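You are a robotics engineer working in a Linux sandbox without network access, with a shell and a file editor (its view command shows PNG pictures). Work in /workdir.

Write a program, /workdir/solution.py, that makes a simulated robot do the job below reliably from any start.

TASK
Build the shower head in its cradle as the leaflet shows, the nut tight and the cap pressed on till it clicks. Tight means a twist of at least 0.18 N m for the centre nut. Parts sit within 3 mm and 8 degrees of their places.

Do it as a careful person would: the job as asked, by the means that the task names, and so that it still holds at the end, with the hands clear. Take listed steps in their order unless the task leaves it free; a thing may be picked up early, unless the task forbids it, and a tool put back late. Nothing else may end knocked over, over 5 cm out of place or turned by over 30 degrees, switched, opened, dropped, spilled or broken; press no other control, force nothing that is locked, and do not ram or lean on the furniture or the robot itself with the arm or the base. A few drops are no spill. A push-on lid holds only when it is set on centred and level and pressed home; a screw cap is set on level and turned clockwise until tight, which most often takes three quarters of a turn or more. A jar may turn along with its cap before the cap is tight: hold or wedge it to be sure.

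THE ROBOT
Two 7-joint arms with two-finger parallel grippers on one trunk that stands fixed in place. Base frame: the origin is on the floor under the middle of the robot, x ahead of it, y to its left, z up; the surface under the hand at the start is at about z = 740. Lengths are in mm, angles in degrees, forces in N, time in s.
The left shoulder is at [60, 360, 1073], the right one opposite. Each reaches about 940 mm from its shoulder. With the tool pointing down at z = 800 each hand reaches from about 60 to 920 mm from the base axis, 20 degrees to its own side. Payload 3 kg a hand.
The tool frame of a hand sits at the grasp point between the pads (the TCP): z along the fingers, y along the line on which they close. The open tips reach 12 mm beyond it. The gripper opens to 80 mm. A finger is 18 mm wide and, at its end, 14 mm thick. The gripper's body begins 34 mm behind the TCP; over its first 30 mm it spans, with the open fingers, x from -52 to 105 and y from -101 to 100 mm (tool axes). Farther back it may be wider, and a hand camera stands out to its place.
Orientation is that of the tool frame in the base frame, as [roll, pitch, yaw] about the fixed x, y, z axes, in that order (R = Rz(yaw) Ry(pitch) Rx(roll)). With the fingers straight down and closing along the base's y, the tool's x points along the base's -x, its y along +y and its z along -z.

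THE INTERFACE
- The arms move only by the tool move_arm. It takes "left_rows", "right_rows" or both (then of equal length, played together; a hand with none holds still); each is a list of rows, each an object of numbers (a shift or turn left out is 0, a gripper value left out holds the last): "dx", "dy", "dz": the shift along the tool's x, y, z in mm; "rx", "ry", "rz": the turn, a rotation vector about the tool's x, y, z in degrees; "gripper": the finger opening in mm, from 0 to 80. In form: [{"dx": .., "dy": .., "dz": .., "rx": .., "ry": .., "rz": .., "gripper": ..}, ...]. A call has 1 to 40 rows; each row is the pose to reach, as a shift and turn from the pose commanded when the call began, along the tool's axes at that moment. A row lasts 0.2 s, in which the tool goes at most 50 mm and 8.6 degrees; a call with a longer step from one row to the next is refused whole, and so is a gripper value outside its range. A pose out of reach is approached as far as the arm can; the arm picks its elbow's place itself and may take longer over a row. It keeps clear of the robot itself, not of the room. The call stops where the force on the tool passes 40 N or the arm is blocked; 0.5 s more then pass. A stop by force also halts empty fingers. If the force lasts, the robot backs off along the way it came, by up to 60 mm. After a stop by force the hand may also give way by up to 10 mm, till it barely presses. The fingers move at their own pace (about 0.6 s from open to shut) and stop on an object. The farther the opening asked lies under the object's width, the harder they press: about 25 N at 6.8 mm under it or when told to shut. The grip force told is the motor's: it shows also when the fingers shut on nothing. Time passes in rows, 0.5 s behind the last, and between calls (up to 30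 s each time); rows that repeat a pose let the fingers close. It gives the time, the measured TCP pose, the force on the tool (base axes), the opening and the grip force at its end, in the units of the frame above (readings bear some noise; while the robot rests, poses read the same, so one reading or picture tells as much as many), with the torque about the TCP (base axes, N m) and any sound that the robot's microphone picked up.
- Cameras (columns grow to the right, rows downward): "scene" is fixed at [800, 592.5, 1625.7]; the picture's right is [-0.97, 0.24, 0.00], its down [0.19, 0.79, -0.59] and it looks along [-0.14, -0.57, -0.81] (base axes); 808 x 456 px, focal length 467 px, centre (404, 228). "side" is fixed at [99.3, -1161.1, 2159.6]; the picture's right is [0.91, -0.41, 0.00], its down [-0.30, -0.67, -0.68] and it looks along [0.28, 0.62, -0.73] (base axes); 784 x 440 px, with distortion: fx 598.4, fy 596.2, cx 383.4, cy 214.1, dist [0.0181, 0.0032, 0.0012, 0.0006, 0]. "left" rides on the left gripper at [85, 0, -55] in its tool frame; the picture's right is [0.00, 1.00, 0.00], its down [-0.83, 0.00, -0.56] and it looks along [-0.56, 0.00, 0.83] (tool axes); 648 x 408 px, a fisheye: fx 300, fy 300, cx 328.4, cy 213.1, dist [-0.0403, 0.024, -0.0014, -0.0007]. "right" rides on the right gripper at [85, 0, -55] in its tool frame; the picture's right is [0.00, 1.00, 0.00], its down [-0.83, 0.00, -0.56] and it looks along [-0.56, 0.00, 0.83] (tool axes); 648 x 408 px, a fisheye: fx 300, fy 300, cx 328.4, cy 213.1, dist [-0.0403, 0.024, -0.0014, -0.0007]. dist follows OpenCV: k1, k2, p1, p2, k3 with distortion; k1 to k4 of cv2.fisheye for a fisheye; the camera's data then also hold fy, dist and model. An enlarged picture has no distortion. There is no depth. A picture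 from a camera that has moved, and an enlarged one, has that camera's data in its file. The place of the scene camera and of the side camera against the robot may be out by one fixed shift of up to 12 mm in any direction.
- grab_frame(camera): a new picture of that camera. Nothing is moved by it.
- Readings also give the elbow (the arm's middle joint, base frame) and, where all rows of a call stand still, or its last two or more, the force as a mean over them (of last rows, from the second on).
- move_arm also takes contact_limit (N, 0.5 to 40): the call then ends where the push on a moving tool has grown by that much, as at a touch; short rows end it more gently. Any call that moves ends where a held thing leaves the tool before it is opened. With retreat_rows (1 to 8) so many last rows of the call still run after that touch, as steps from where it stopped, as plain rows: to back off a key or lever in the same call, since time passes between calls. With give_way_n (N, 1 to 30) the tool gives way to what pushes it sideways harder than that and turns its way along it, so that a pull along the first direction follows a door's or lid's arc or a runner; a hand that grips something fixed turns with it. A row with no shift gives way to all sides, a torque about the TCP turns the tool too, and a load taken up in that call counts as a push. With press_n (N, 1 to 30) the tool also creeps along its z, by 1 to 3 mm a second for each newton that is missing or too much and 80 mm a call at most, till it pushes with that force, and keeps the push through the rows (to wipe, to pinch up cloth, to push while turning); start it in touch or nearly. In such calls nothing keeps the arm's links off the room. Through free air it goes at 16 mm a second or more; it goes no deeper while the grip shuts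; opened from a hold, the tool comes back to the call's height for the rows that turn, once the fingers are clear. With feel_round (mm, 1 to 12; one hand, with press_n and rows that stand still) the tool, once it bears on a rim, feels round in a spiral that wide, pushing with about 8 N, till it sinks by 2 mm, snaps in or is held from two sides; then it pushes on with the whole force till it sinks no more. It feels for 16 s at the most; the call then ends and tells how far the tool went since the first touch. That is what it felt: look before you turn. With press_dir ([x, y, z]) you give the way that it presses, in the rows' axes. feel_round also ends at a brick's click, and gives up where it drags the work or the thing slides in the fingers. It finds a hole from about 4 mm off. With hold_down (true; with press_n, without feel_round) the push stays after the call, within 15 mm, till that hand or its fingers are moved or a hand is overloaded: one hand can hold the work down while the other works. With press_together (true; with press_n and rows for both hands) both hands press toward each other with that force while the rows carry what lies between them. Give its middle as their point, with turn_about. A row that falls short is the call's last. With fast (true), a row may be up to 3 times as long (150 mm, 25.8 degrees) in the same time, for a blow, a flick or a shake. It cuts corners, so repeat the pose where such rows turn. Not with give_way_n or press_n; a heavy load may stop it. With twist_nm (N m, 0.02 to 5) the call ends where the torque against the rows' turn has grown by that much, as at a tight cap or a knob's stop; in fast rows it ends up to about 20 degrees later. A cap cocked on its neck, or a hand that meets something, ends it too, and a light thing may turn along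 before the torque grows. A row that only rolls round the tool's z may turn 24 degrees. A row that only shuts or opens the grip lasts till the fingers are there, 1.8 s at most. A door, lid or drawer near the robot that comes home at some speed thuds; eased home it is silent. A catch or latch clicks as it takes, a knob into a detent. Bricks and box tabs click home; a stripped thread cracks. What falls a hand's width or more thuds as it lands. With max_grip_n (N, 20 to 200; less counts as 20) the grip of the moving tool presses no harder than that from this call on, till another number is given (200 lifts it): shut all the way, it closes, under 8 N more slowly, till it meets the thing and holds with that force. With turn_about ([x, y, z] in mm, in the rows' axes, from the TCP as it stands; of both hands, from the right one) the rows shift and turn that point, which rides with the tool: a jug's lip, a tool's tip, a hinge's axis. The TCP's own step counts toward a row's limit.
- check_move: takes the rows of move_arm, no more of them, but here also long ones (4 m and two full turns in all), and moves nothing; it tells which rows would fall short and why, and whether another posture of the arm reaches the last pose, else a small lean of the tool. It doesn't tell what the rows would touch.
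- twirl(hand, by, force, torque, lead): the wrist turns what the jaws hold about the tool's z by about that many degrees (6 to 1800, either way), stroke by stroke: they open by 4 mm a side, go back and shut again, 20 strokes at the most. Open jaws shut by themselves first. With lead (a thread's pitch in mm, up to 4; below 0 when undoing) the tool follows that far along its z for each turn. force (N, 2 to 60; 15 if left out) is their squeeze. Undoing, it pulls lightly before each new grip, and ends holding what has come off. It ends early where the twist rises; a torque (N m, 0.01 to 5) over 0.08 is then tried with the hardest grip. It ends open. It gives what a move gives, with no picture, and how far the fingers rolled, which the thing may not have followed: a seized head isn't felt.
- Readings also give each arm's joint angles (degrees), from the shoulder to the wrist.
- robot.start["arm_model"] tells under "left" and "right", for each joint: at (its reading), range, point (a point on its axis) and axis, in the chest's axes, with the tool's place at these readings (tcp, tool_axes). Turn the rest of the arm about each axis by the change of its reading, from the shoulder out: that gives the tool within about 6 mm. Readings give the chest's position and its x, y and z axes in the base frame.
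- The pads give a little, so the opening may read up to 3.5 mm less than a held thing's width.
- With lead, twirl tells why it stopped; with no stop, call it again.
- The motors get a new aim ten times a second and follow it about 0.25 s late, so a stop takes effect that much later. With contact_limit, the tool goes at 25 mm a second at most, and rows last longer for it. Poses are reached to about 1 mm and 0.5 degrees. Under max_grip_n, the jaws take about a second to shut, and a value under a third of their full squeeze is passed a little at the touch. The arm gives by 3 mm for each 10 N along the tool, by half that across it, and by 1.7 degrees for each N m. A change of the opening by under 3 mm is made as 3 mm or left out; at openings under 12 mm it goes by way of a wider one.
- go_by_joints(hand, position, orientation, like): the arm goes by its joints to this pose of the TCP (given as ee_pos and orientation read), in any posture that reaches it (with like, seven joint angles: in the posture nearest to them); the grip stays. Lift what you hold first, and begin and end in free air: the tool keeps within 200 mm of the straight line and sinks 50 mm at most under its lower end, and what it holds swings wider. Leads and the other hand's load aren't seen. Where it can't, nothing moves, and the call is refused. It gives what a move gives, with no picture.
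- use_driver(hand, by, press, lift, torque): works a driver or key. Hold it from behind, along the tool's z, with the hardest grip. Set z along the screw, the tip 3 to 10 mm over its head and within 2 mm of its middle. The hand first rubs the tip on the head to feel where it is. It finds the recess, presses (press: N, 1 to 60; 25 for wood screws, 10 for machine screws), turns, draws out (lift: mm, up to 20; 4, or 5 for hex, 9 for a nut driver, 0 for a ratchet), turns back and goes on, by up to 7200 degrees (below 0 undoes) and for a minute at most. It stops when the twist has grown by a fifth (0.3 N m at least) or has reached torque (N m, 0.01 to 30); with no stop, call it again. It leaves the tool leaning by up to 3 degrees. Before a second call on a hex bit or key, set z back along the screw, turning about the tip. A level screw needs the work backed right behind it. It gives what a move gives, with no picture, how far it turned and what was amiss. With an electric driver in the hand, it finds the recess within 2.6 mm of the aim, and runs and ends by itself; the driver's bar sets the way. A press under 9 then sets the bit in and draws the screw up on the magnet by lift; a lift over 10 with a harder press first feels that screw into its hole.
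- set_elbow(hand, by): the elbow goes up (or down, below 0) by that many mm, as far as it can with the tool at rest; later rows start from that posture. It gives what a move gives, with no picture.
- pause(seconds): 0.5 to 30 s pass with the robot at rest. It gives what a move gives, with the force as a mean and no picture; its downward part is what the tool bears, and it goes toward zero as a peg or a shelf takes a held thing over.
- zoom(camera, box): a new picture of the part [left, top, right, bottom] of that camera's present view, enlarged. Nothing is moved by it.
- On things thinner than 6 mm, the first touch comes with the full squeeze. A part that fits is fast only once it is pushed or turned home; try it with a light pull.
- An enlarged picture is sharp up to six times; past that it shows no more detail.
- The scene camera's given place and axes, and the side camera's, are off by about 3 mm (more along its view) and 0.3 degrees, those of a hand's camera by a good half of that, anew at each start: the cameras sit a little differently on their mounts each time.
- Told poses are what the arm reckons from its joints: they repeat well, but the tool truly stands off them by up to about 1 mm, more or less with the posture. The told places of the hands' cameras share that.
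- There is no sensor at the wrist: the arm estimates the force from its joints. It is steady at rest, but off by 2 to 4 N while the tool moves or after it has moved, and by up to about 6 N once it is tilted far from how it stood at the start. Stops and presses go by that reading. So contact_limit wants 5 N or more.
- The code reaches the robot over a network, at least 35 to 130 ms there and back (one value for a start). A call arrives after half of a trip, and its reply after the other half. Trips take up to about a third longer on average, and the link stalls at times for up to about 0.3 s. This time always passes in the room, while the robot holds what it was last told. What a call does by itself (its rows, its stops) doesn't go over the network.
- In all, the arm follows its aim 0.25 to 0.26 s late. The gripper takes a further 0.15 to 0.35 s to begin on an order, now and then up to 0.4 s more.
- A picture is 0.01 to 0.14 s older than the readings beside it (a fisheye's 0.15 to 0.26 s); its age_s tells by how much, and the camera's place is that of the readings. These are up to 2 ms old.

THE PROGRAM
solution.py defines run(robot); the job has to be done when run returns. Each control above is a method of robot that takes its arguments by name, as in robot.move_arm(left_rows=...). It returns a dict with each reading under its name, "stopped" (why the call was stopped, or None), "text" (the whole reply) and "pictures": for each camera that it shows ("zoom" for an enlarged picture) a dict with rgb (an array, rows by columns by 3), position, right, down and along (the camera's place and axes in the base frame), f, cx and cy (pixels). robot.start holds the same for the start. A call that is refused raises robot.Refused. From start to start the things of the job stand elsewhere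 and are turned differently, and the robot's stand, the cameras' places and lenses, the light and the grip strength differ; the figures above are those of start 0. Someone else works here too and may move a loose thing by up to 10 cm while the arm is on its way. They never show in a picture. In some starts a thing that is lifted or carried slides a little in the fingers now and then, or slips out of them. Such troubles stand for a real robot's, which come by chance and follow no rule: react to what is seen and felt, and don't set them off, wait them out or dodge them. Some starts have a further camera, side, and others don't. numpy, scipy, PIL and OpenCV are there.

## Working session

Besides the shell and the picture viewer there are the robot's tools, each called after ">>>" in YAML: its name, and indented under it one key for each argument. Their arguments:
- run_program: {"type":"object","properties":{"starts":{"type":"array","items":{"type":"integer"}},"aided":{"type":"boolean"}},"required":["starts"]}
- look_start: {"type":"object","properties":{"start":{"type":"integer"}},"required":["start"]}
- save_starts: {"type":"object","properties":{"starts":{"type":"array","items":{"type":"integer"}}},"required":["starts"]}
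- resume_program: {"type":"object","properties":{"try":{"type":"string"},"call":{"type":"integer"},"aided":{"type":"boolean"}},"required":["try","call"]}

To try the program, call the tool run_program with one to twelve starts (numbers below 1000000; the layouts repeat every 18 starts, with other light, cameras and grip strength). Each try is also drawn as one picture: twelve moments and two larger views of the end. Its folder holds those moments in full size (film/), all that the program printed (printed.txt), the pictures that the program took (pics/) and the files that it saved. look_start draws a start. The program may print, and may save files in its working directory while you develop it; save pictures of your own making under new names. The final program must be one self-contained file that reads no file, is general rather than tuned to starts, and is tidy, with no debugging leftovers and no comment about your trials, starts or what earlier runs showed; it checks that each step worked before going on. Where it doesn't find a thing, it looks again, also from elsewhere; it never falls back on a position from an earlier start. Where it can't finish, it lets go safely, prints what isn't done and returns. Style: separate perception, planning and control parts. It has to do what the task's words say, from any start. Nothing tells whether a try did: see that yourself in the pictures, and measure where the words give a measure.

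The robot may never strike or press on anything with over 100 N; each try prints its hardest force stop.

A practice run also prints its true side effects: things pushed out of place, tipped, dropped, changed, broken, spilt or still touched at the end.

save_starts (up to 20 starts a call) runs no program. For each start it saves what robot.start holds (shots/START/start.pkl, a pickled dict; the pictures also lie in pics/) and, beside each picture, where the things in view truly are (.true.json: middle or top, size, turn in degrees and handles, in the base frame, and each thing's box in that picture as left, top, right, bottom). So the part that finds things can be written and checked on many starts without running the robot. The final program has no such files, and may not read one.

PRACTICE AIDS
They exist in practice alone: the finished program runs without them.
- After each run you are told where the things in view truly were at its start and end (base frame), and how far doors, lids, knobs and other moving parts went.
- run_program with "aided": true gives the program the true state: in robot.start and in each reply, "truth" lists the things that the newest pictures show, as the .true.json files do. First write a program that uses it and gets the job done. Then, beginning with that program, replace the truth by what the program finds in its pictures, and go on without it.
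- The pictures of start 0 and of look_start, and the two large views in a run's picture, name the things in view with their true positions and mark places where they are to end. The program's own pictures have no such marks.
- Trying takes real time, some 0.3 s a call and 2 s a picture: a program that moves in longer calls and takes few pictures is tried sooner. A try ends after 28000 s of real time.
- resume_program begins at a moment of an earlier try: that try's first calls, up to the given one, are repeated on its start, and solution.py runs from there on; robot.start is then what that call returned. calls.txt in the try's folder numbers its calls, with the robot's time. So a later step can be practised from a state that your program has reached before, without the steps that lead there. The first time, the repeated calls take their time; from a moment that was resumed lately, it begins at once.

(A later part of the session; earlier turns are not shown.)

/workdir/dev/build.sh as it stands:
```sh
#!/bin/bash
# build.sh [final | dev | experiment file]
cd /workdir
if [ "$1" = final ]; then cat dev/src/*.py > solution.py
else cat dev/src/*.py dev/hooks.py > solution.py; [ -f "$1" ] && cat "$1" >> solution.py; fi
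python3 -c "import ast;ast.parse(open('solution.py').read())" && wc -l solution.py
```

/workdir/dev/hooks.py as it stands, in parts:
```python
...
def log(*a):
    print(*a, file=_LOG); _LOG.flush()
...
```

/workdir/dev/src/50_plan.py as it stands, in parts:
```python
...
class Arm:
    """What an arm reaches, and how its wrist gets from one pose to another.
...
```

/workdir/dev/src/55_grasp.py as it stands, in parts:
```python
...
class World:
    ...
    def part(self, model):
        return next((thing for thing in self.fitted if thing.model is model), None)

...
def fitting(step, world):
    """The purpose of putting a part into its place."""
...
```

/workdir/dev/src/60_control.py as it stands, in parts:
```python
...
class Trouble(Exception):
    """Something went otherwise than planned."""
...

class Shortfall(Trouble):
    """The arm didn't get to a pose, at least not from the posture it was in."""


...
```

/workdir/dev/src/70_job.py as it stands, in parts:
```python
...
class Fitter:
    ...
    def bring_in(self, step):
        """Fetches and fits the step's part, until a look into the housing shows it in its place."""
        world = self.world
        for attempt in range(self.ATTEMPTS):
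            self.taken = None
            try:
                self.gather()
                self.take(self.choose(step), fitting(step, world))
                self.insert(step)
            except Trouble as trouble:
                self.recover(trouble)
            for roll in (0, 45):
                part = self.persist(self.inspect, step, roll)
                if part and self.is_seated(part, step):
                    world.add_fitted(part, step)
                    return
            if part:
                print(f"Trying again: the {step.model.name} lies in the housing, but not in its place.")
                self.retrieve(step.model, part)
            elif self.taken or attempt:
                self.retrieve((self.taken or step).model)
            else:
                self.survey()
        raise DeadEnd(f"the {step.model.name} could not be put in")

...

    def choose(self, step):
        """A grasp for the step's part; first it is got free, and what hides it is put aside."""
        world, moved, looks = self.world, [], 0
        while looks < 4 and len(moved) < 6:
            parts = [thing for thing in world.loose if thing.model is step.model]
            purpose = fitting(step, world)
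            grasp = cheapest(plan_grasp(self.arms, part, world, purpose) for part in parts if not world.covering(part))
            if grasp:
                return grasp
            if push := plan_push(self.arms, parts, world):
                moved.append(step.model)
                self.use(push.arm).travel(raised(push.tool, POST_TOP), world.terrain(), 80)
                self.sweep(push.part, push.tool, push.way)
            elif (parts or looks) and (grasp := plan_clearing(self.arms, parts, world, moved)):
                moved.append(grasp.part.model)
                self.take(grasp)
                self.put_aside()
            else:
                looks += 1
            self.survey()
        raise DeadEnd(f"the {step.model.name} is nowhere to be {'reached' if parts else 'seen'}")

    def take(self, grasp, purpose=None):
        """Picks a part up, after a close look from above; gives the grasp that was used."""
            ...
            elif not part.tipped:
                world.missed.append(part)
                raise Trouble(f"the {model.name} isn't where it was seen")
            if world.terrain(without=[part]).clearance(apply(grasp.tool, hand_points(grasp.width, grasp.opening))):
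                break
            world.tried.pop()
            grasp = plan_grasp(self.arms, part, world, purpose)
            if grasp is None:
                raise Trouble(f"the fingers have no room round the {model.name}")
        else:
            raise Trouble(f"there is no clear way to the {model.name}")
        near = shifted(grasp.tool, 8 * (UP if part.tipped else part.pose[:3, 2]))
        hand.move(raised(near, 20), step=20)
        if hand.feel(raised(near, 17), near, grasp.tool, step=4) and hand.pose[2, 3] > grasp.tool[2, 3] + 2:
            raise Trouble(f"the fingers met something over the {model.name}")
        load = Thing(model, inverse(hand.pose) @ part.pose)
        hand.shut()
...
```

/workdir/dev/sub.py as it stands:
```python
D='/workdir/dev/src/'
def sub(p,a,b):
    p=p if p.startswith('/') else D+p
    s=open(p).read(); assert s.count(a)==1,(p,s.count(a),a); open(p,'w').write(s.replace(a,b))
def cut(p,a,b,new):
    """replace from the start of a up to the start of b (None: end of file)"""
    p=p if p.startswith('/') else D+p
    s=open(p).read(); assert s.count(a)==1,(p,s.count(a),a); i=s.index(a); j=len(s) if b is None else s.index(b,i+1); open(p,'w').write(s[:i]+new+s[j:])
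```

>>> run_program:
  starts: [200,204,205,212]
  aided: true

```text
start 200: the program ran to its end; ended at 923 s after 473 calls; force stops 0; side effects: none; picture: runs/060_start200/film.png
truly, at the start (base frame, mm): white strainer middle [446.0, 105.0, 744.0], turned -146.0 degrees; flow limiter middle [474.0, -266.0, 744.0], turned 49.0 degrees; rubber seal middle [585.0, 245.0, 753.0], turned -90.0 degrees; pod carrier middle [629.0, 434.0, 747.0], turned -12.0 degrees; rain pod middle [623.0, -63.0, 750.0], turned 2.0 degrees; mist pod middle [380.0, -64.0, 750.0], turned -56.0 degrees; rain pod middle [517.0, -16.0, 750.0], turned -180.0 degrees; mist pod middle [799.0, 35.0, 750.0], turned 22.0 degrees; rain pod middle [536.0, -92.0, 750.0], turned 87.0 degrees; mist pod middle [732.0, -62.0, 750.0], turned -167.0 degrees; pulse turbine middle [802.0, -60.0, 745.0], turned 177.0 degrees; spray face middle [677.0, -332.0, 750.0], turned 154.0 degrees; centre nut middle [532.0, 30.0, 746.0], turned 10.0 degrees; trim cap middle [760.0, 339.0, 748.0], turned 2.0 degrees; shower housing middle [650.0, 50.0, 796.0], turned -90.0 degrees
truly, at the end (base frame, mm): white strainer middle [499.0, 368.0, 744.0], turned -51.0 degrees; flow limiter middle [540.0, -359.0, 744.0], turned 30.0 degrees; rubber seal middle [585.0, 245.0, 753.0], turned -90.0 degrees; pod carrier middle [629.0, 434.0, 747.0], turned -12.0 degrees; rain pod middle [623.0, -63.0, 750.0], turned 2.0 degrees; mist pod middle [380.0, -64.0, 750.0], turned -56.0 degrees; rain pod middle [517.0, -16.0, 750.0], turned -180.0 degrees; mist pod middle [799.0, 35.0, 750.0], turned 22.0 degrees; rain pod middle [536.0, -92.0, 750.0], turned 87.0 degrees; mist pod middle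 [732.0, -62.0, 750.0], turned -167.0 degrees; pulse turbine middle [802.0, -60.0, 745.0], turned 177.0 degrees; spray face middle [677.0, -332.0, 750.0], turned 154.0 degrees; centre nut middle [423.0, 405.0, 746.0], turned -127.0 degrees; trim cap middle [760.0, 339.0, 748.0], turned 2.0 degrees
Trying again: the fingers didn't close on the strainer.

start 204: the program ran to its end; ended at 912 s after 473 calls; force stops 0; side effects: none; picture: runs/060_start204/film.png
truly, at the start (base frame, mm): white strainer middle [819.0, -71.0, 744.0], turned -149.0 degrees; flow limiter middle [774.0, -150.0, 744.0], turned -10.0 degrees; rubber seal middle [585.0, 95.0, 753.0], turned -90.0 degrees; pod carrier middle [765.0, 95.0, 757.0], turned -90.0 degrees; rain pod middle [476.0, -309.0, 750.0], turned 81.0 degrees; mist pod middle [545.0, -401.0, 750.0], turned 159.0 degrees; rain pod middle [636.0, -335.0, 750.0], turned 56.0 degrees; mist pod middle [560.0, -532.0, 750.0], turned -45.0 degrees; rain pod middle [603.0, -253.0, 750.0], turned -75.0 degrees; mist pod middle [552.0, -268.0, 750.0], turned 10.0 degrees; pulse turbine middle [932.0, -351.0, 745.0], turned -95.0 degrees; spray face middle [749.0, -472.0, 750.0], turned -92.0 degrees; centre nut middle [516.0, 267.0, 746.0], turned 46.0 degrees; trim cap middle [679.0, 249.0, 748.0], turned -114.0 degrees; shower housing middle [650.0, -100.0, 796.0], turned -90.0 degrees
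truly, at the end (base frame, mm): white strainer middle [450.0, -398.0, 744.0], turned -75.0 degrees; flow limiter middle [619.0, -418.0, 744.0], turned -65.0 degrees; rubber seal middle [585.0, 95.0, 753.0], turned -90.0 degrees; pod carrier middle [765.0, 95.0, 757.0], turned -90.0 degrees; rain pod middle [476.0, -309.0, 750.0], turned 81.0 degrees; mist pod middle [545.0, -401.0, 750.0], turned 159.0 degrees; rain pod middle [636.0, -335.0, 750.0], turned 56.0 degrees; mist pod middle [560.0, -532.0, 750.0], turned -45.0 degrees; rain pod middle [603.0, -253.0, 750.0], turned -75.0 degrees; mist pod middle [552.0, -268.0, 750.0], turned 10.0 degrees; pulse turbine middle [932.0, -351.0, 745.0], turned -95.0 degrees; spray face middle [749.0, -472.0, 750.0], turned -92.0 degrees; centre nut middle [540.0, 360.0, 746.0], turned 43.0 degrees; trim cap middle [679.0, 249.0, 748.0], turned -114.0 degrees
Trying again: the fingers didn't close on the strainer.

start 205: the program ran to its end; ended at 1147 s after 598 calls; force stops 0; side effects: none; picture: runs/060_start205/film.png
truly, at the start (base frame, mm): white strainer middle [519.0, -63.0, 744.0], turned 106.0 degrees; flow limiter middle [791.0, -48.0, 744.0], turned -75.0 degrees; rubber seal middle [585.0, 195.0, 753.0], turned -90.0 degrees; pod carrier middle [765.0, 195.0, 757.0], turned -90.0 degrees; rain pod middle [597.0, -330.0, 750.0], turned -120.0 degrees; mist pod middle [637.0, -261.0, 750.0], turned -117.0 degrees; rain pod middle [534.0, -210.0, 750.0], turned 138.0 degrees; mist pod middle [518.0, -459.0, 750.0], turned -165.0 degrees; rain pod middle [442.0, -6.0, 750.0], turned 60.0 degrees; mist pod middle [474.0, -334.0, 750.0], turned 177.0 degrees; pulse turbine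 middle [389.0, -204.0, 745.0], turned 75.0 degrees; spray face middle [756.0, -471.0, 750.0], turned 63.0 degrees; centre nut middle [569.0, 392.0, 746.0], turned 65.0 degrees; trim cap middle [837.0, 405.0, 748.0], turned 64.0 degrees; shower housing middle [650.0, 0.0, 796.0], turned -90.0 degrees
truly, at the end (base frame, mm): white strainer middle [520.0, 323.0, 744.0], turned -44.0 degrees; flow limiter middle [539.0, -381.0, 744.0], turned -117.0 degrees; rubber seal middle [585.0, 195.0, 753.0], turned -90.0 degrees; pod carrier middle [765.0, 195.0, 757.0], turned -90.0 degrees; rain pod middle [597.0, -330.0, 750.0], turned -120.0 degrees; mist pod middle [637.0, -261.0, 750.0], turned -117.0 degrees; rain pod middle [534.0, -210.0, 750.0], turned 138.0 degrees; mist pod middle [518.0, -459.0, 750.0], turned -165.0 degrees; rain pod middle [442.0, -6.0, 750.0], turned 60.0 degrees; mist pod middle [474.0, -334.0, 750.0], turned 177.0 degrees; pulse turbine middle [389.0, -204.0, 745.0], turned 75.0 degrees; spray face middle [756.0, -471.0, 750.0], turned 63.0 degrees; centre nut middle [487.0, 399.0, 746.0], turned 58.0 degrees; trim cap middle [837.0, 405.0, 748.0], turned 64.0 degrees
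solution.py:2293: RuntimeWarning: invalid value encountered in arcsin
  if isinstance(a, Grasp): return 'grasp(%s %s yaw %.0f lean %.0f open %.0f cost %.1f)' % (_desc(a.part), 'L' if a.arm.side > 0 else 'R', a.arm.yaw(a.tool), -np.degrees(np.arcsin(a.local[2, 0])), a.opening, a.cost)

start 212: the program ran to its end; ended at 971 s after 515 calls; force stops 0; side effects: none; picture: runs/060_start212/film.png
truly, at the start (base frame, mm): white strainer middle [474.0, 78.0, 744.0], turned 1.0 degrees; flow limiter middle [411.0, 39.0, 744.0], turned -79.0 degrees; rubber seal middle [585.0, 295.0, 753.0], turned -90.0 degrees; pod carrier middle [765.0, 295.0, 757.0], turned -90.0 degrees; rain pod middle [648.0, -20.0, 750.0], turned 115.0 degrees; mist pod middle [565.0, -62.0, 750.0], turned 112.0 degrees; rain pod middle [586.0, -138.0, 750.0], turned 117.0 degrees; mist pod middle [579.0, -199.0, 750.0], turned -111.0 degrees; rain pod middle [653.0, -275.0, 750.0], turned 96.0 degrees; mist pod middle [477.0, -224.0, 750.0], turned -57.0 degrees; pulse turbine middle [658.0, -127.0, 745.0], turned 37.0 degrees; spray face middle [796.0, -156.0, 755.0], turned 95.0 degrees; centre nut middle [704.0, 425.0, 746.0], turned -167.0 degrees; trim cap middle [813.0, 461.0, 748.0], turned -125.0 degrees; shower housing middle [650.0, 100.0, 796.0], turned -90.0 degrees
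truly, at the end (base frame, mm): white strainer middle [502.0, 410.0, 744.0], turned -125.0 degrees; flow limiter middle [445.0, 350.0, 744.0], turned -73.0 degrees; rubber seal middle [585.0, 295.0, 753.0], turned -90.0 degrees; pod carrier middle [765.0, 295.0, 757.0], turned -90.0 degrees; rain pod middle [648.0, -20.0, 750.0], turned 115.0 degrees; mist pod middle [565.0, -62.0, 750.0], turned 112.0 degrees; rain pod middle [586.0, -138.0, 750.0], turned 117.0 degrees; mist pod middle [579.0, -199.0, 750.0], turned -111.0 degrees; rain pod middle [653.0, -275.0, 750.0], turned 96.0 degrees; mist pod middle [477.0, -224.0, 750.0], turned -57.0 degrees; pulse turbine middle [658.0, -127.0, 745.0], turned 37.0 degrees; spray face middle [796.0, -156.0, 755.0], turned 95.0 degrees; centre nut middle [582.0, 438.0, 746.0], turned -14.0 degrees; trim cap middle [813.0, 461.0, 748.0], turned -125.0 degrees
Trying again: the fingers didn't close on the flow limiter.
Trying again: the centre nut slipped out of the left hand.
```

```bash
cd /workdir; cat > dev/flipsum.sh <<'E'
for L in "$@"; do echo "== $L  OOR $(grep -c 'out of reach' $L/log.txt)"; grep -E "HYP|===|TROUBLE|<< hunt|TRUE.*(strainer|limiter|nut)|>> hunt" $L/log.txt | awk '
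/TRUE/{t[$3 $4]=$NF; last=$NF; next}
/>> hunt/{skip=($0~/82.0/); h=""; next}
/HYP/{if(!skip){for(i=1;i<=NF;i++) if($i=="tilt") h=h sprintf(" %d:%s",$(i+1),$NF); n++; if(n%4==0) print "   true tilt",last,"|",h}; next}
/===/{print $0, "true", last; next}
/TROUBLE/{print}'; done
E
bash dev/flipsum.sh runs/060_start{200,204,205,212}
```

```text
== runs/060_start200  OOR 0
!! TROUBLE in take: the fingers didn't close on the strainer
=== FLIPPED strainer true 0
   true tilt 0 |  0:0.92 0:0.90 179:0.49 178:0.51
=== RETRIEVED strainer true 0
=== FLIPPED flow limiter true 180
   true tilt 180 |  1:0.80 179:0.94 179:0.94 1:0.80
   true tilt 88 |  88:0.90 88:0.88 91:0.61 91:0.60
   true tilt 0 |  0:0.95 178:0.58 178:0.59 0:0.95
=== RETRIEVED flow limiter true 0
=== FLIPPED centre nut true 180
   true tilt 180 |  1:0.72 179:0.89 179:0.90 1:0.71
   true tilt 89 |  87:0.68 88:0.81 96:0.56 96:0.58
   true tilt 0 |  0:0.84 0:0.85 175:0.54 175:0.54
=== RETRIEVED centre nut true 0
== runs/060_start204  OOR 0
!! TROUBLE in take: the fingers didn't close on the strainer
=== FLIPPED strainer true 0
   true tilt 0 |  0:0.91 0:0.91 178:0.54 178:0.53
=== RETRIEVED strainer true 0
=== FLIPPED flow limiter true 180
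   true tilt 180 |  1:0.78 179:0.92 179:0.93 1:0.80
   true tilt 88 |  92:0.64 95:0.64 84:0.74 84:0.73
   true tilt 0 |  0:0.94 178:0.60 178:0.58 0:0.95
=== RETRIEVED flow limiter true 0
=== FLIPPED centre nut true 180
   true tilt 180 |  1:0.76 179:0.89 179:0.89 1:0.77
   true tilt 89 |  87:0.49 88:0.76 95:0.54 96:0.59
   true tilt 0 |  0:0.86 179:0.53 175:0.52 0:0.86
=== RETRIEVED centre nut true 0
== runs/060_start205  OOR 0
=== FLIPPED strainer true 180
   true tilt 180 |  0:0.64 179:0.90 179:0.90 1:0.68
   true tilt 88 |  87:0.88 92:0.65 92:0.65 87:0.88
   true tilt 0 |  0:0.91 179:0.50 179:0.51 0:0.91
=== RETRIEVED strainer true 0
=== FLIPPED flow limiter true 180
   true tilt 180 |  1:0.78 179:0.94 179:0.94 1:0.78
   true tilt 88 |  93:0.59 92:0.66 87:0.82 87:0.81
   true tilt 0 |  0:0.97 178:0.61 178:0.60 0:0.96
=== RETRIEVED flow limiter true 0
=== FLIPPED centre nut true 180
   true tilt 180 |  1:0.74 1:0.69 179:0.89 179:0.89
   true tilt 89 |  88:0.70 88:0.80 95:0.54 91:0.51
   true tilt 0 |  0:0.86 179:0.50 179:0.50 0:0.85
=== RETRIEVED centre nut true 0
== runs/060_start212  OOR 0
=== FLIPPED strainer true 180
   true tilt 180 |  1:0.69 1:0.67 180:0.86 179:0.87
   true tilt 88 |  87:0.75 87:0.74 94:0.48 92:0.55
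   true tilt 0 |  0:0.89 179:0.50 179:0.49 0:0.91
=== RETRIEVED strainer true 0
=== FLIPPED flow limiter true 180
   true tilt 180 |  1:0.76 179:0.93 179:0.93 1:0.75
!! TROUBLE in take: the fingers didn't close on the flow limiter
   true tilt 180 |  2:0.73 179:0.94 179:0.93 2:0.75
   true tilt 88 |  87:0.70 87:0.76 92:0.59 92:0.62
   true tilt 0 |  0:0.96 178:0.59 178:0.58 0:0.96
=== RETRIEVED flow limiter true 0
!! TROUBLE in take: the centre nut slipped out of the left hand
=== FLIPPED centre nut true 0
   true tilt 0 |  0:0.78 179:0.49 179:0.47 0:0.78
=== RETRIEVED centre nut true 0
```

```bash
cd /workdir
rm -rf dev/old/src_060; cp -r dev/src dev/old/src_060; dev/build.sh dev; python3 -c "print([(s,s%18) for s in range(400,418)])"
```

```text
2365 solution.py
[(400, 4), (401, 5), (402, 6), (403, 7), (404, 8), (405, 9), (406, 10), (407, 11), (408, 12), (409, 13), (410, 14), (411, 15), (412, 16), (413, 17), (414, 0), (415, 1), (416, 2), (417, 3)]
```

>>> run_program:
  starts: [400,401,402,403,404,405]
  aided: true

```text
start 400: the program ran to its end; ended at 947 s after 553 calls; force stops 0; side effects: none; picture: runs/061_start400/film.png
truly, at the start (base frame, mm): white strainer middle [482.0, -38.0, 744.0], turned 130.0 degrees; flow limiter middle [490.0, -136.0, 744.0], turned 71.0 degrees; rubber seal middle [585.0, 95.0, 753.0], turned -90.0 degrees; pod carrier middle [765.0, 95.0, 757.0], turned -90.0 degrees; rain pod middle [812.0, -67.0, 750.0], turned -172.0 degrees; mist pod middle [409.0, -145.0, 750.0], turned 60.0 degrees; rain pod middle [543.0, -335.0, 750.0], turned -9.0 degrees; mist pod middle [669.0, -344.0, 750.0], turned 104.0 degrees; rain pod middle [596.0, -295.0, 750.0], turned -92.0 degrees; mist pod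 middle [569.0, -474.0, 750.0], turned -162.0 degrees; pulse turbine middle [742.0, -482.0, 745.0], turned -177.0 degrees; spray face middle [820.0, -436.0, 755.0], turned -154.0 degrees; centre nut middle [628.0, 327.0, 746.0], turned 142.0 degrees; trim cap middle [760.0, -13.0, 748.0], turned -2.0 degrees; shower housing middle [650.0, -100.0, 796.0], turned -90.0 degrees
truly, at the end (base frame, mm): white strainer middle [649.0, -99.0, 793.0], turned 89.0 degrees; flow limiter middle [649.0, -99.0, 802.0], turned 81.0 degrees; rubber seal middle [649.0, -100.0, 804.0], turned -79.0 degrees; pod carrier middle [650.0, -100.0, 814.0], turned -91.0 degrees; rain pod middle [672.0, -140.0, 821.0], turned 102.0 degrees; mist pod middle [626.0, -139.0, 821.0], turned 49.0 degrees; rain pod middle [673.0, -61.0, 821.0], turned 13.0 degrees; mist pod middle [627.0, -60.0, 821.0], turned 123.0 degrees; rain pod middle [603.0, -100.0, 821.0], turned -79.0 degrees; mist pod middle [696.0, -100.0, 821.0], turned -126.0 degrees; pulse turbine middle [650.0, -99.0, 816.0], turned -154.0 degrees; spray face middle [650.0, -99.0, 825.0], turned -151.0 degrees; centre nut middle [650.0, -99.0, 841.0], turned -136.0 degrees; trim cap middle [650.0, -99.0, 844.0], turned -119.0 degrees
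The shower head is built.

start 401: the program ran to its end; ended at 889 s after 517 calls; force stops 0; side effects: none; picture: runs/061_start401/film.png
truly, at the start (base frame, mm): white strainer middle [619.0, -380.0, 744.0], turned 51.0 degrees; flow limiter middle [502.0, -338.0, 744.0], turned -59.0 degrees; rubber seal middle [585.0, 195.0, 753.0], turned -90.0 degrees; pod carrier middle [781.0, 185.0, 757.0], turned -70.0 degrees; rain pod middle [580.0, -313.0, 750.0], turned 44.0 degrees; mist pod middle [572.0, -111.0, 750.0], turned -14.0 degrees; rain pod middle [452.0, -139.0, 750.0], turned -26.0 degrees; mist pod middle [428.0, -1.0, 750.0], turned 149.0 degrees; rain pod middle [687.0, -477.0, 750.0], turned 74.0 degrees; mist pod middle [852.0, -37.0, 750.0], turned -38.0 degrees; pulse turbine middle [776.0, -87.0, 745.0], turned -20.0 degrees; spray face middle [829.0, -368.0, 750.0], turned -18.0 degrees; centre nut middle [770.0, 346.0, 746.0], turned 137.0 degrees; trim cap middle [677.0, 440.0, 748.0], turned -103.0 degrees; shower housing middle [650.0, 0.0, 796.0], turned -90.0 degrees
truly, at the end (base frame, mm): white strainer middle [651.0, -1.0, 793.0], turned 86.0 degrees; flow limiter middle [651.0, 0.0, 802.0], turned -29.0 degrees; rubber seal middle [650.0, -1.0, 804.0], turned -74.0 degrees; pod carrier middle [650.0, -1.0, 814.0], turned -91.0 degrees; rain pod middle [604.0, 0.0, 821.0], turned 66.0 degrees; mist pod middle [696.0, -2.0, 821.0], turned -40.0 degrees; rain pod middle [672.0, -41.0, 821.0], turned -27.0 degrees; mist pod middle [628.0, 39.0, 821.0], turned 121.0 degrees; rain pod middle [674.0, 39.0, 821.0], turned 116.0 degrees; mist pod middle [626.0, -40.0, 821.0], turned 11.0 degrees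; pulse turbine middle [650.0, -1.0, 816.0], turned -10.0 degrees; spray face middle [650.0, 0.0, 825.0], turned 29.0 degrees; centre nut middle [651.0, -1.0, 841.0], turned -135.0 degrees; trim cap middle [651.0, -1.0, 843.0], turned -141.0 degrees
The shower head is built.

start 402: the program ran to its end; ended at 1069 s after 606 calls; force stops 0; side effects: none; picture: runs/061_start402/film.png
truly, at the start (base frame, mm): white strainer middle [819.0, -71.0, 744.0], turned -149.0 degrees; flow limiter middle [774.0, -150.0, 744.0], turned -10.0 degrees; rubber seal middle [585.0, 95.0, 753.0], turned -90.0 degrees; pod carrier middle [765.0, 95.0, 757.0], turned -90.0 degrees; rain pod middle [476.0, -309.0, 750.0], turned 81.0 degrees; mist pod middle [545.0, -401.0, 750.0], turned 159.0 degrees; rain pod middle [636.0, -335.0, 750.0], turned 56.0 degrees; mist pod middle [560.0, -532.0, 750.0], turned -45.0 degrees; rain pod middle [603.0, -253.0, 750.0], turned -75.0 degrees; mist pod middle [552.0, -268.0, 750.0], turned 10.0 degrees; pulse turbine middle [932.0, -351.0, 745.0], turned -95.0 degrees; spray face middle [749.0, -472.0, 750.0], turned -92.0 degrees; centre nut middle [516.0, 267.0, 746.0], turned 46.0 degrees; trim cap middle [679.0, 249.0, 748.0], turned -114.0 degrees; shower housing middle [650.0, -100.0, 796.0], turned -90.0 degrees
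truly, at the end (base frame, mm): white strainer middle [649.0, -101.0, 793.0], turned -51.0 degrees; flow limiter middle [649.0, -101.0, 802.0], turned 84.0 degrees; rubber seal middle [649.0, -101.0, 804.0], turned -50.0 degrees; pod carrier middle [649.0, -101.0, 814.0], turned -90.0 degrees; rain pod middle [671.0, -62.0, 821.0], turned 99.0 degrees; mist pod middle [626.0, -62.0, 821.0], turned -178.0 degrees; rain pod middle [602.0, -101.0, 821.0], turned 76.0 degrees; mist pod middle [695.0, -101.0, 821.0], turned 0.0 degrees; rain pod middle [671.0, -141.0, 821.0], turned -65.0 degrees; mist pod middle [625.0, -141.0, 821.0], turned 22.0 degrees; pulse turbine middle [649.0, -101.0, 816.0], turned -75.0 degrees; spray face middle [649.0, -101.0, 825.0], turned -90.0 degrees; centre nut middle [650.0, -101.0, 841.0], turned 132.0 degrees; trim cap middle [650.0, -101.0, 843.0], turned -143.0 degrees
Trying again: the fingers have no room round the strainer.
The shower head is built.

start 403: the program ran to its end; ended at 1147 s after 642 calls; force stops 0; side effects: none; picture: runs/061_start403/film.png
truly, at the start (base frame, mm): white strainer middle [519.0, -63.0, 744.0], turned 106.0 degrees; flow limiter middle [791.0, -48.0, 744.0], turned -75.0 degrees; rubber seal middle [585.0, 195.0, 753.0], turned -90.0 degrees; pod carrier middle [765.0, 195.0, 757.0], turned -90.0 degrees; rain pod middle [597.0, -330.0, 750.0], turned -120.0 degrees; mist pod middle [637.0, -261.0, 750.0], turned -117.0 degrees; rain pod middle [534.0, -210.0, 750.0], turned 138.0 degrees; mist pod middle [518.0, -459.0, 750.0], turned -165.0 degrees; rain pod middle [442.0, -6.0, 750.0], turned 60.0 degrees; mist pod middle [474.0, -334.0, 750.0], turned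 177.0 degrees; pulse turbine middle [389.0, -204.0, 745.0], turned 75.0 degrees; spray face middle [756.0, -471.0, 750.0], turned 63.0 degrees; centre nut middle [569.0, 392.0, 746.0], turned 65.0 degrees; trim cap middle [837.0, 405.0, 748.0], turned 64.0 degrees; shower housing middle [650.0, 0.0, 796.0], turned -90.0 degrees
truly, at the end (base frame, mm): white strainer middle [651.0, 0.0, 793.0], turned 121.0 degrees; flow limiter middle [651.0, 0.0, 802.0], turned -156.0 degrees; rubber seal middle [650.0, 0.0, 804.0], turned -155.0 degrees; pod carrier middle [651.0, 0.0, 814.0], turned -91.0 degrees; rain pod middle [675.0, 39.0, 821.0], turned -91.0 degrees; mist pod middle [628.0, -40.0, 821.0], turned -87.0 degrees; rain pod middle [605.0, 0.0, 821.0], turned 163.0 degrees; mist pod middle [697.0, -2.0, 821.0], turned -127.0 degrees; rain pod middle [673.0, -41.0, 821.0], turned 42.0 degrees; mist pod middle [629.0, 39.0, 821.0], turned -147.0 degrees; pulse turbine middle [651.0, -1.0, 816.0], turned 71.0 degrees; spray face middle [652.0, 0.0, 825.0], turned 89.0 degrees; centre nut middle [651.0, 0.0, 841.0], turned 145.0 degrees; trim cap middle [651.0, 0.0, 843.0], turned 26.0 degrees
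Trying again: the turbine slipped out of the right hand.
Trying again: the spray face slipped out of the right hand.
The shower head is built.

start 404: the program ran to its end; ended at 902 s after 503 calls; force stops 0; side effects: none; picture: runs/061_start404/film.png
truly, at the start (base frame, mm): white strainer middle [572.0, -40.0, 744.0], turned -88.0 degrees; flow limiter middle [468.0, -25.0, 744.0], turned -134.0 degrees; rubber seal middle [585.0, 295.0, 753.0], turned -90.0 degrees; pod carrier middle [765.0, 295.0, 757.0], turned -90.0 degrees; rain pod middle [575.0, -184.0, 750.0], turned 117.0 degrees; mist pod middle [473.0, 118.0, 750.0], turned -8.0 degrees; rain pod middle [635.0, -274.0, 750.0], turned -92.0 degrees; mist pod middle [417.0, 83.0, 750.0], turned 50.0 degrees; rain pod middle [630.0, -203.0, 750.0], turned -13.0 degrees; mist pod middle [721.0, -222.0, 750.0], turned 14.0 degrees; pulse turbine middle [839.0, -264.0, 745.0], turned -147.0 degrees; spray face middle [701.0, -79.0, 755.0], turned -90.0 degrees; centre nut middle [620.0, 432.0, 746.0], turned -142.0 degrees; trim cap middle [595.0, 549.0, 748.0], turned -133.0 degrees; shower housing middle [650.0, 100.0, 796.0], turned -90.0 degrees
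truly, at the end (base frame, mm): white strainer middle [649.0, 100.0, 793.0], turned -82.0 degrees; flow limiter middle [648.0, 100.0, 802.0], turned -136.0 degrees; rubber seal middle [649.0, 100.0, 804.0], turned -65.0 degrees; pod carrier middle [649.0, 100.0, 814.0], turned -91.0 degrees; rain pod middle [602.0, 100.0, 821.0], turned 116.0 degrees; mist pod middle [626.0, 140.0, 821.0], turned -21.0 degrees; rain pod middle [672.0, 139.0, 821.0], turned -61.0 degrees; mist pod middle [625.0, 60.0, 821.0], turned 65.0 degrees; rain pod middle [672.0, 59.0, 821.0], turned 7.0 degrees; mist pod middle [695.0, 99.0, 821.0], turned 41.0 degrees; pulse turbine middle [649.0, 100.0, 816.0], turned -134.0 degrees; spray face middle [649.0, 100.0, 825.0], turned -91.0 degrees; centre nut middle [649.0, 100.0, 841.0], turned -58.0 degrees; trim cap middle [649.0, 100.0, 843.0], turned -178.0 degrees
The shower head is built.

start 405: the program ran to its end; ended at 1020 s after 579 calls; force stops 0; side effects: none; picture: runs/061_start405/film.png
truly, at the start (base frame, mm): white strainer middle [646.0, 80.0, 744.0], turned -114.0 degrees; flow limiter middle [532.0, -429.0, 744.0], turned -172.0 degrees; rubber seal middle [585.0, 145.0, 753.0], turned -90.0 degrees; pod carrier middle [774.0, 188.0, 757.0], turned 82.0 degrees; rain pod middle [487.0, -20.0, 750.0], turned -126.0 degrees; mist pod middle [740.0, -406.0, 750.0], turned 54.0 degrees; rain pod middle [411.0, -129.0, 750.0], turned 154.0 degrees; mist pod middle [564.0, -214.0, 750.0], turned -147.0 degrees; rain pod middle [522.0, -356.0, 750.0], turned 115.0 degrees; mist pod middle [515.0, -292.0, 750.0], turned -121.0 degrees; pulse turbine middle [642.0, -197.0, 745.0], turned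 -46.0 degrees; spray face middle [774.0, -270.0, 759.0], turned -94.0 degrees; centre nut middle [627.0, 256.0, 746.0], turned 58.0 degrees; trim cap middle [501.0, 260.0, 748.0], turned 96.0 degrees; shower housing middle [650.0, -50.0, 796.0], turned -90.0 degrees
truly, at the end (base frame, mm): flow limiter middle [650.0, -50.0, 802.0], turned -134.0 degrees; rubber seal middle [650.0, -51.0, 804.0], turned -107.0 degrees; pod carrier middle [650.0, -51.0, 814.0], turned 90.0 degrees; rain pod middle [672.0, -91.0, 821.0], turned 177.0 degrees; mist pod middle [695.0, -51.0, 821.0], turned 80.0 degrees; rain pod middle [603.0, -51.0, 821.0], turned 144.0 degrees; mist pod middle [627.0, -91.0, 821.0], turned -135.0 degrees; rain pod middle [672.0, -12.0, 821.0], turned 142.0 degrees; mist pod middle [626.0, -11.0, 821.0], turned -90.0 degrees; spray face middle [649.0, -51.0, 825.0], turned -30.0 degrees; centre nut middle [649.0, -50.0, 841.0], turned 144.0 degrees; trim cap middle [649.0, -50.0, 843.0], turned 77.0 degrees
The shower head is built.
```

```bash
cd /workdir; grep -B22 -A14 "no room round" runs/061_start402/log.txt | sed -E 's/ F\[[^]]*\] T\[[^]]*\]//' | cut -c1-210 | head -60; for s in 400 401 402 403 404 405; do echo "$s OOR $(grep -c 'out of reach' runs/061_start$s/log.txt) gbj $(grep -c go_by runs/061_start$s/log.txt)"; done; grep "TRUE.*\(strainer\|turbine\)" runs/061_start405/log.txt | awk '{a[$3 $4]=$0} END{for(k in a) print a[k]}'; grep -E ">> take.*strainer" runs/0[2-6]*_start{6,204,402,114}/log.txt | cut -c1-190
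```

```text
#112 t=203.6 R  n=11 g=  -> [398.8, -399.6, 1019.7] [-179.9, 0.0, 179.9] w=79.8 gf=0.0 J[1,-34,-8,159,-5,55,-2] 
>> update   [call 112]
   fit36 #112 seal [ 403.92 -430.64  740.01] tilt 0.2 yaw 0.0 sup 0.83 n 334 (moved [-2.08 -0.64 -4.6 ])
   fit37 #112 seal [ 403.38 -431.6   738.47] tilt 0.2 yaw -0.0 sup 0.95 n 364 (moved [-2.62 -1.6  -6.14])
   fit38 #112 pod carrier [764.13  94.32 749.18] tilt 0.2 yaw -0.1 sup 0.87 n 825 (moved [0.13 0.32 4.57])
   fit39 #112 pod carrier [764.25  92.78 748.77] tilt 0.8 yaw -0.2 sup 0.86 n 820 (moved [ 0.25 -1.22  4.16])
   fit40 #112 pod carrier [ 746.58 -470.36  743.12] tilt 1.9 yaw -3.0 sup 0.43 n 774 (moved [ 0.58  1.64 -1.49])
   fit41 #112 pod carrier [ 746.19 -469.2   742.63] tilt 1.7 yaw -2.3 sup 0.38 n 823 (moved [ 0.19  2.8  -1.98])
   fit42 #112 pod carrier [286.6  669.44 751.51] tilt 2.9 yaw -27.0 sup 0.14 n 777 (moved [-3.4   5.44  6.9 ])
   fit43 #112 pod carrier [288.05 662.57 742.77] tilt 1.2 yaw -26.0 sup 0.23 n 786 (moved [-1.95 -1.43 -1.84])
   fit44 #112 spray face [ 746.22 -472.53  740.57] tilt 0.4 yaw -2.3 sup 0.89 n 544 (moved [ 0.22 -0.53 -4.04])
   fit45 #112 spray face [ 747.17 -473.72  739.3 ] tilt 0.0 yaw -2.3 sup 0.89 n 543 (moved [ 1.17 -1.72 -5.31])
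   fit46 #112 spray face [767.51  98.89 732.95] tilt 2.2 yaw 0.4 sup 0.75 n 544 (moved [  3.51   4.89 -11.66])
   fit47 #112 spray face [768.06  89.19 731.84] tilt 2.3 yaw 2.4 sup 0.67 n 544 (moved [  4.06  -4.81 -12.78])
   fit48 #112 spray face [295.86 668.35 744.93] tilt 4.5 yaw 24.6 sup 0.15 n 515 (moved [-2.14  0.35  0.32])
   fit49 #112 spray face [298.53 666.48 741.26] tilt 2.3 yaw 23.9 sup 0.26 n 539 (moved [ 0.53 -1.52 -3.35])
   loose [('seal', 403, -432, 743), ('spray fac', 746, -472, 750), ('pod carri', 764, 94, 757), ('strainer', 818, -74, 744), ('flow limi', 772, -152, 744), ('rain pod', 600, -254, 750), ('rain pod', 474, -310, 
>> choose strainer  [call 112]
<< choose grasp(strainer@[818.   -74.   739.61] tilt 0.0 yaw 0.0 R yaw -30 lean 12 open 44 cost 16.8)
>> take grasp(strainer@[818.   -74.   739.61] tilt 0.0 yaw 0.0 R yaw -30 lean 12 open 44 cost 16.8)   [call 112]
#113 t=219.2 R  n=35 g=44.0  -> [815.5, -72.6, 811.8] [180.0, 12.0, 150.2] w=43.8 gf=0.0 J[24,66,-2,55,-9,53,58] 
   fit50 #114 strainer [818.49 -71.3  739.22] tilt 0.1 yaw 0.0 sup 0.95 n 168 (moved [ 0.49  2.7  -0.39])
!! TROUBLE in take: the fingers have no room round the strainer
>> clear_hands   [call 114]
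>> let_go   [call 114]
#115 t=221.4 R  n=6 g=  -> [815.4, -72.6, 898.5] [180.0, 11.9, 150.2] w=43.8 gf=0.2 J[24,57,-2,57,-9,59,57] 
#116 t=225.5 R  n=17 g=  -> [398.7, -398.3, 1019.8] [179.8, 0.1, 180.0] w=43.8 gf=0.1 J[4,-34,-11,159,-7,55,-1] 
>> inspect strainer 0  [call 116]
#117 t=231.8 R  n=26 g=80.0  -> [631.6, -109.3, 911.9] [-179.9, -0.5, -151.2] w=79.8 gf=0.1 J[21,24,3,110,-2,46,-4] 
   fit51 #118 housing [ 649.59 -100.11  739.33] tilt 0.1 yaw -0.0 sup 0.96 n 417 (moved [-0.3  -0.36 -0.28])
   fit52 #119 strainer [649.59 -99.55 789.17] tilt 0.1 yaw -0.0 sup 0.06 n 121 (moved [-0.01  0.56  0.56])
   fit53 #119 strainer [ 649.49 -100.65  782.51] tilt 3.7 yaw 0.0 sup 0.25 n 85 (moved [-0.1  -0.54 -6.1 ])
>> inspect strainer 45  [call 119]
#120 t=235.4 R  n=13 g=80.0  -> [643.9, -119.4, 915.0] [-179.7, 0.1, -101.3] w=79.8 gf=0.0 J[12,25,11,109,-6,46,-52] 
   fit54 #121 housing [649.76 -99.95 739.69] tilt 0.1 yaw -0.0 sup 0.95 n 418 (moved [0.17 0.16 0.08])
   fit55 #122 strainer [650.24 -99.57 789.76] tilt 0.2 yaw -0.0 sup 0.04 n 121 (moved [0.48 0.38 1.15])
   fit56 #122 strainer [650.26 -99.42 781.11] tilt 4.2 yaw -0.1 sup 0.26 n 84 (moved [ 0.5   0.53 -7.5 ])
400 OOR 0 gbj 0
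401 OOR 0 gbj 0
402 OOR 0 gbj 1
403 OOR 0 gbj 2
404 OOR 0 gbj 0
405 OOR 0 gbj 0
   TRUE #549 white strainer [650.0, -50.0, 793.0] yaw -114.0 tilt 0
   TRUE #549 pulse turbine [650.0, -51.0, 816.0] yaw -82.0 tilt 0
runs/021_start6/log.txt:>> take grasp(strainer@[818.   -74.   740.83] tilt 0.0 yaw 0.0 R yaw -30 lean 12 open 44 cost 16.8)   [call 110]
runs/028_start204/log.txt:>> take grasp(strainer@[818.   -72.   740.57] tilt 0.0 yaw 0.0 R yaw -30 lean 12 open 44 cost 15.6)  [call 72]
runs/058_start204/log.txt:>> take grasp(strainer@[818.   -72.   749.16] tilt 180.0 yaw 0.0 R yaw -30 lean -15 open 44 cost 99.3)  [call 62]
runs/058_start204/log.txt:>> take grasp(strainer@[ 463.53 -389.1   761.36] tilt 113.0 yaw 95.8 R yaw 39 lean -85 open 44 cost 40.0)  [call 75]
runs/060_start204/log.txt:>> take grasp(strainer@[818.  -72.  749.6] tilt 180.0 yaw 0.0 R yaw -30 lean -15 open 44 cost 99.3)  [call 62]
runs/060_start204/log.txt:>> take grasp(strainer@[ 463.52 -388.57  761.9 ] tilt 113.1 yaw 96.2 R yaw 41 lean -85 open 44 cost 47.6)  [call 75]
runs/061_start402/log.txt:>> take grasp(strainer@[818.   -74.   739.61] tilt 0.0 yaw 0.0 R yaw -30 lean 12 open 44 cost 16.8)   [call 112]
runs/061_start402/log.txt:>> take grasp(strainer@[818.   -72.   739.61] tilt 0.0 yaw 0.0 R yaw -30 lean 12 open 44 cost 15.6)   [call 149]
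runs/027_start114/log.txt:>> take grasp(strainer@[818.   -72.   740.24] tilt 0.0 yaw 0.0 R yaw -30 lean 12 open 44 cost 15.6)   [call 111]
```

```bash
cd /workdir; cat > /tmp/ed5.py <<'E'
from sub import *
sub('60_control.py','''class Shortfall(Trouble):''','''class Cramped(Trouble):
    """A close look has shown that the fingers have no room round a part."""


class Shortfall(Trouble):''')
sub('70_job.py','''                self.take(self.choose(step), fitting(step, world))
''','''                self.fetch(step)
''')
sub('70_job.py','''    def choose(self, step):''','''    def fetch(self, step):
        """Picks up the step's part, with a second choice if the first turns out to be hemmed in."""
        try:
            self.take(self.choose(step), fitting(step, self.world))
        except Cramped:
            self.take(self.choose(step), fitting(step, self.world))

    def choose(self, step):''')
sub('70_job.py','raise Trouble(f"the fingers have no room round','raise Cramped(f"the fingers have no room round')
E
PYTHONPATH=dev python3 /tmp/ed5.py; dev/build.sh dev
```

```text
2376 solution.py
```

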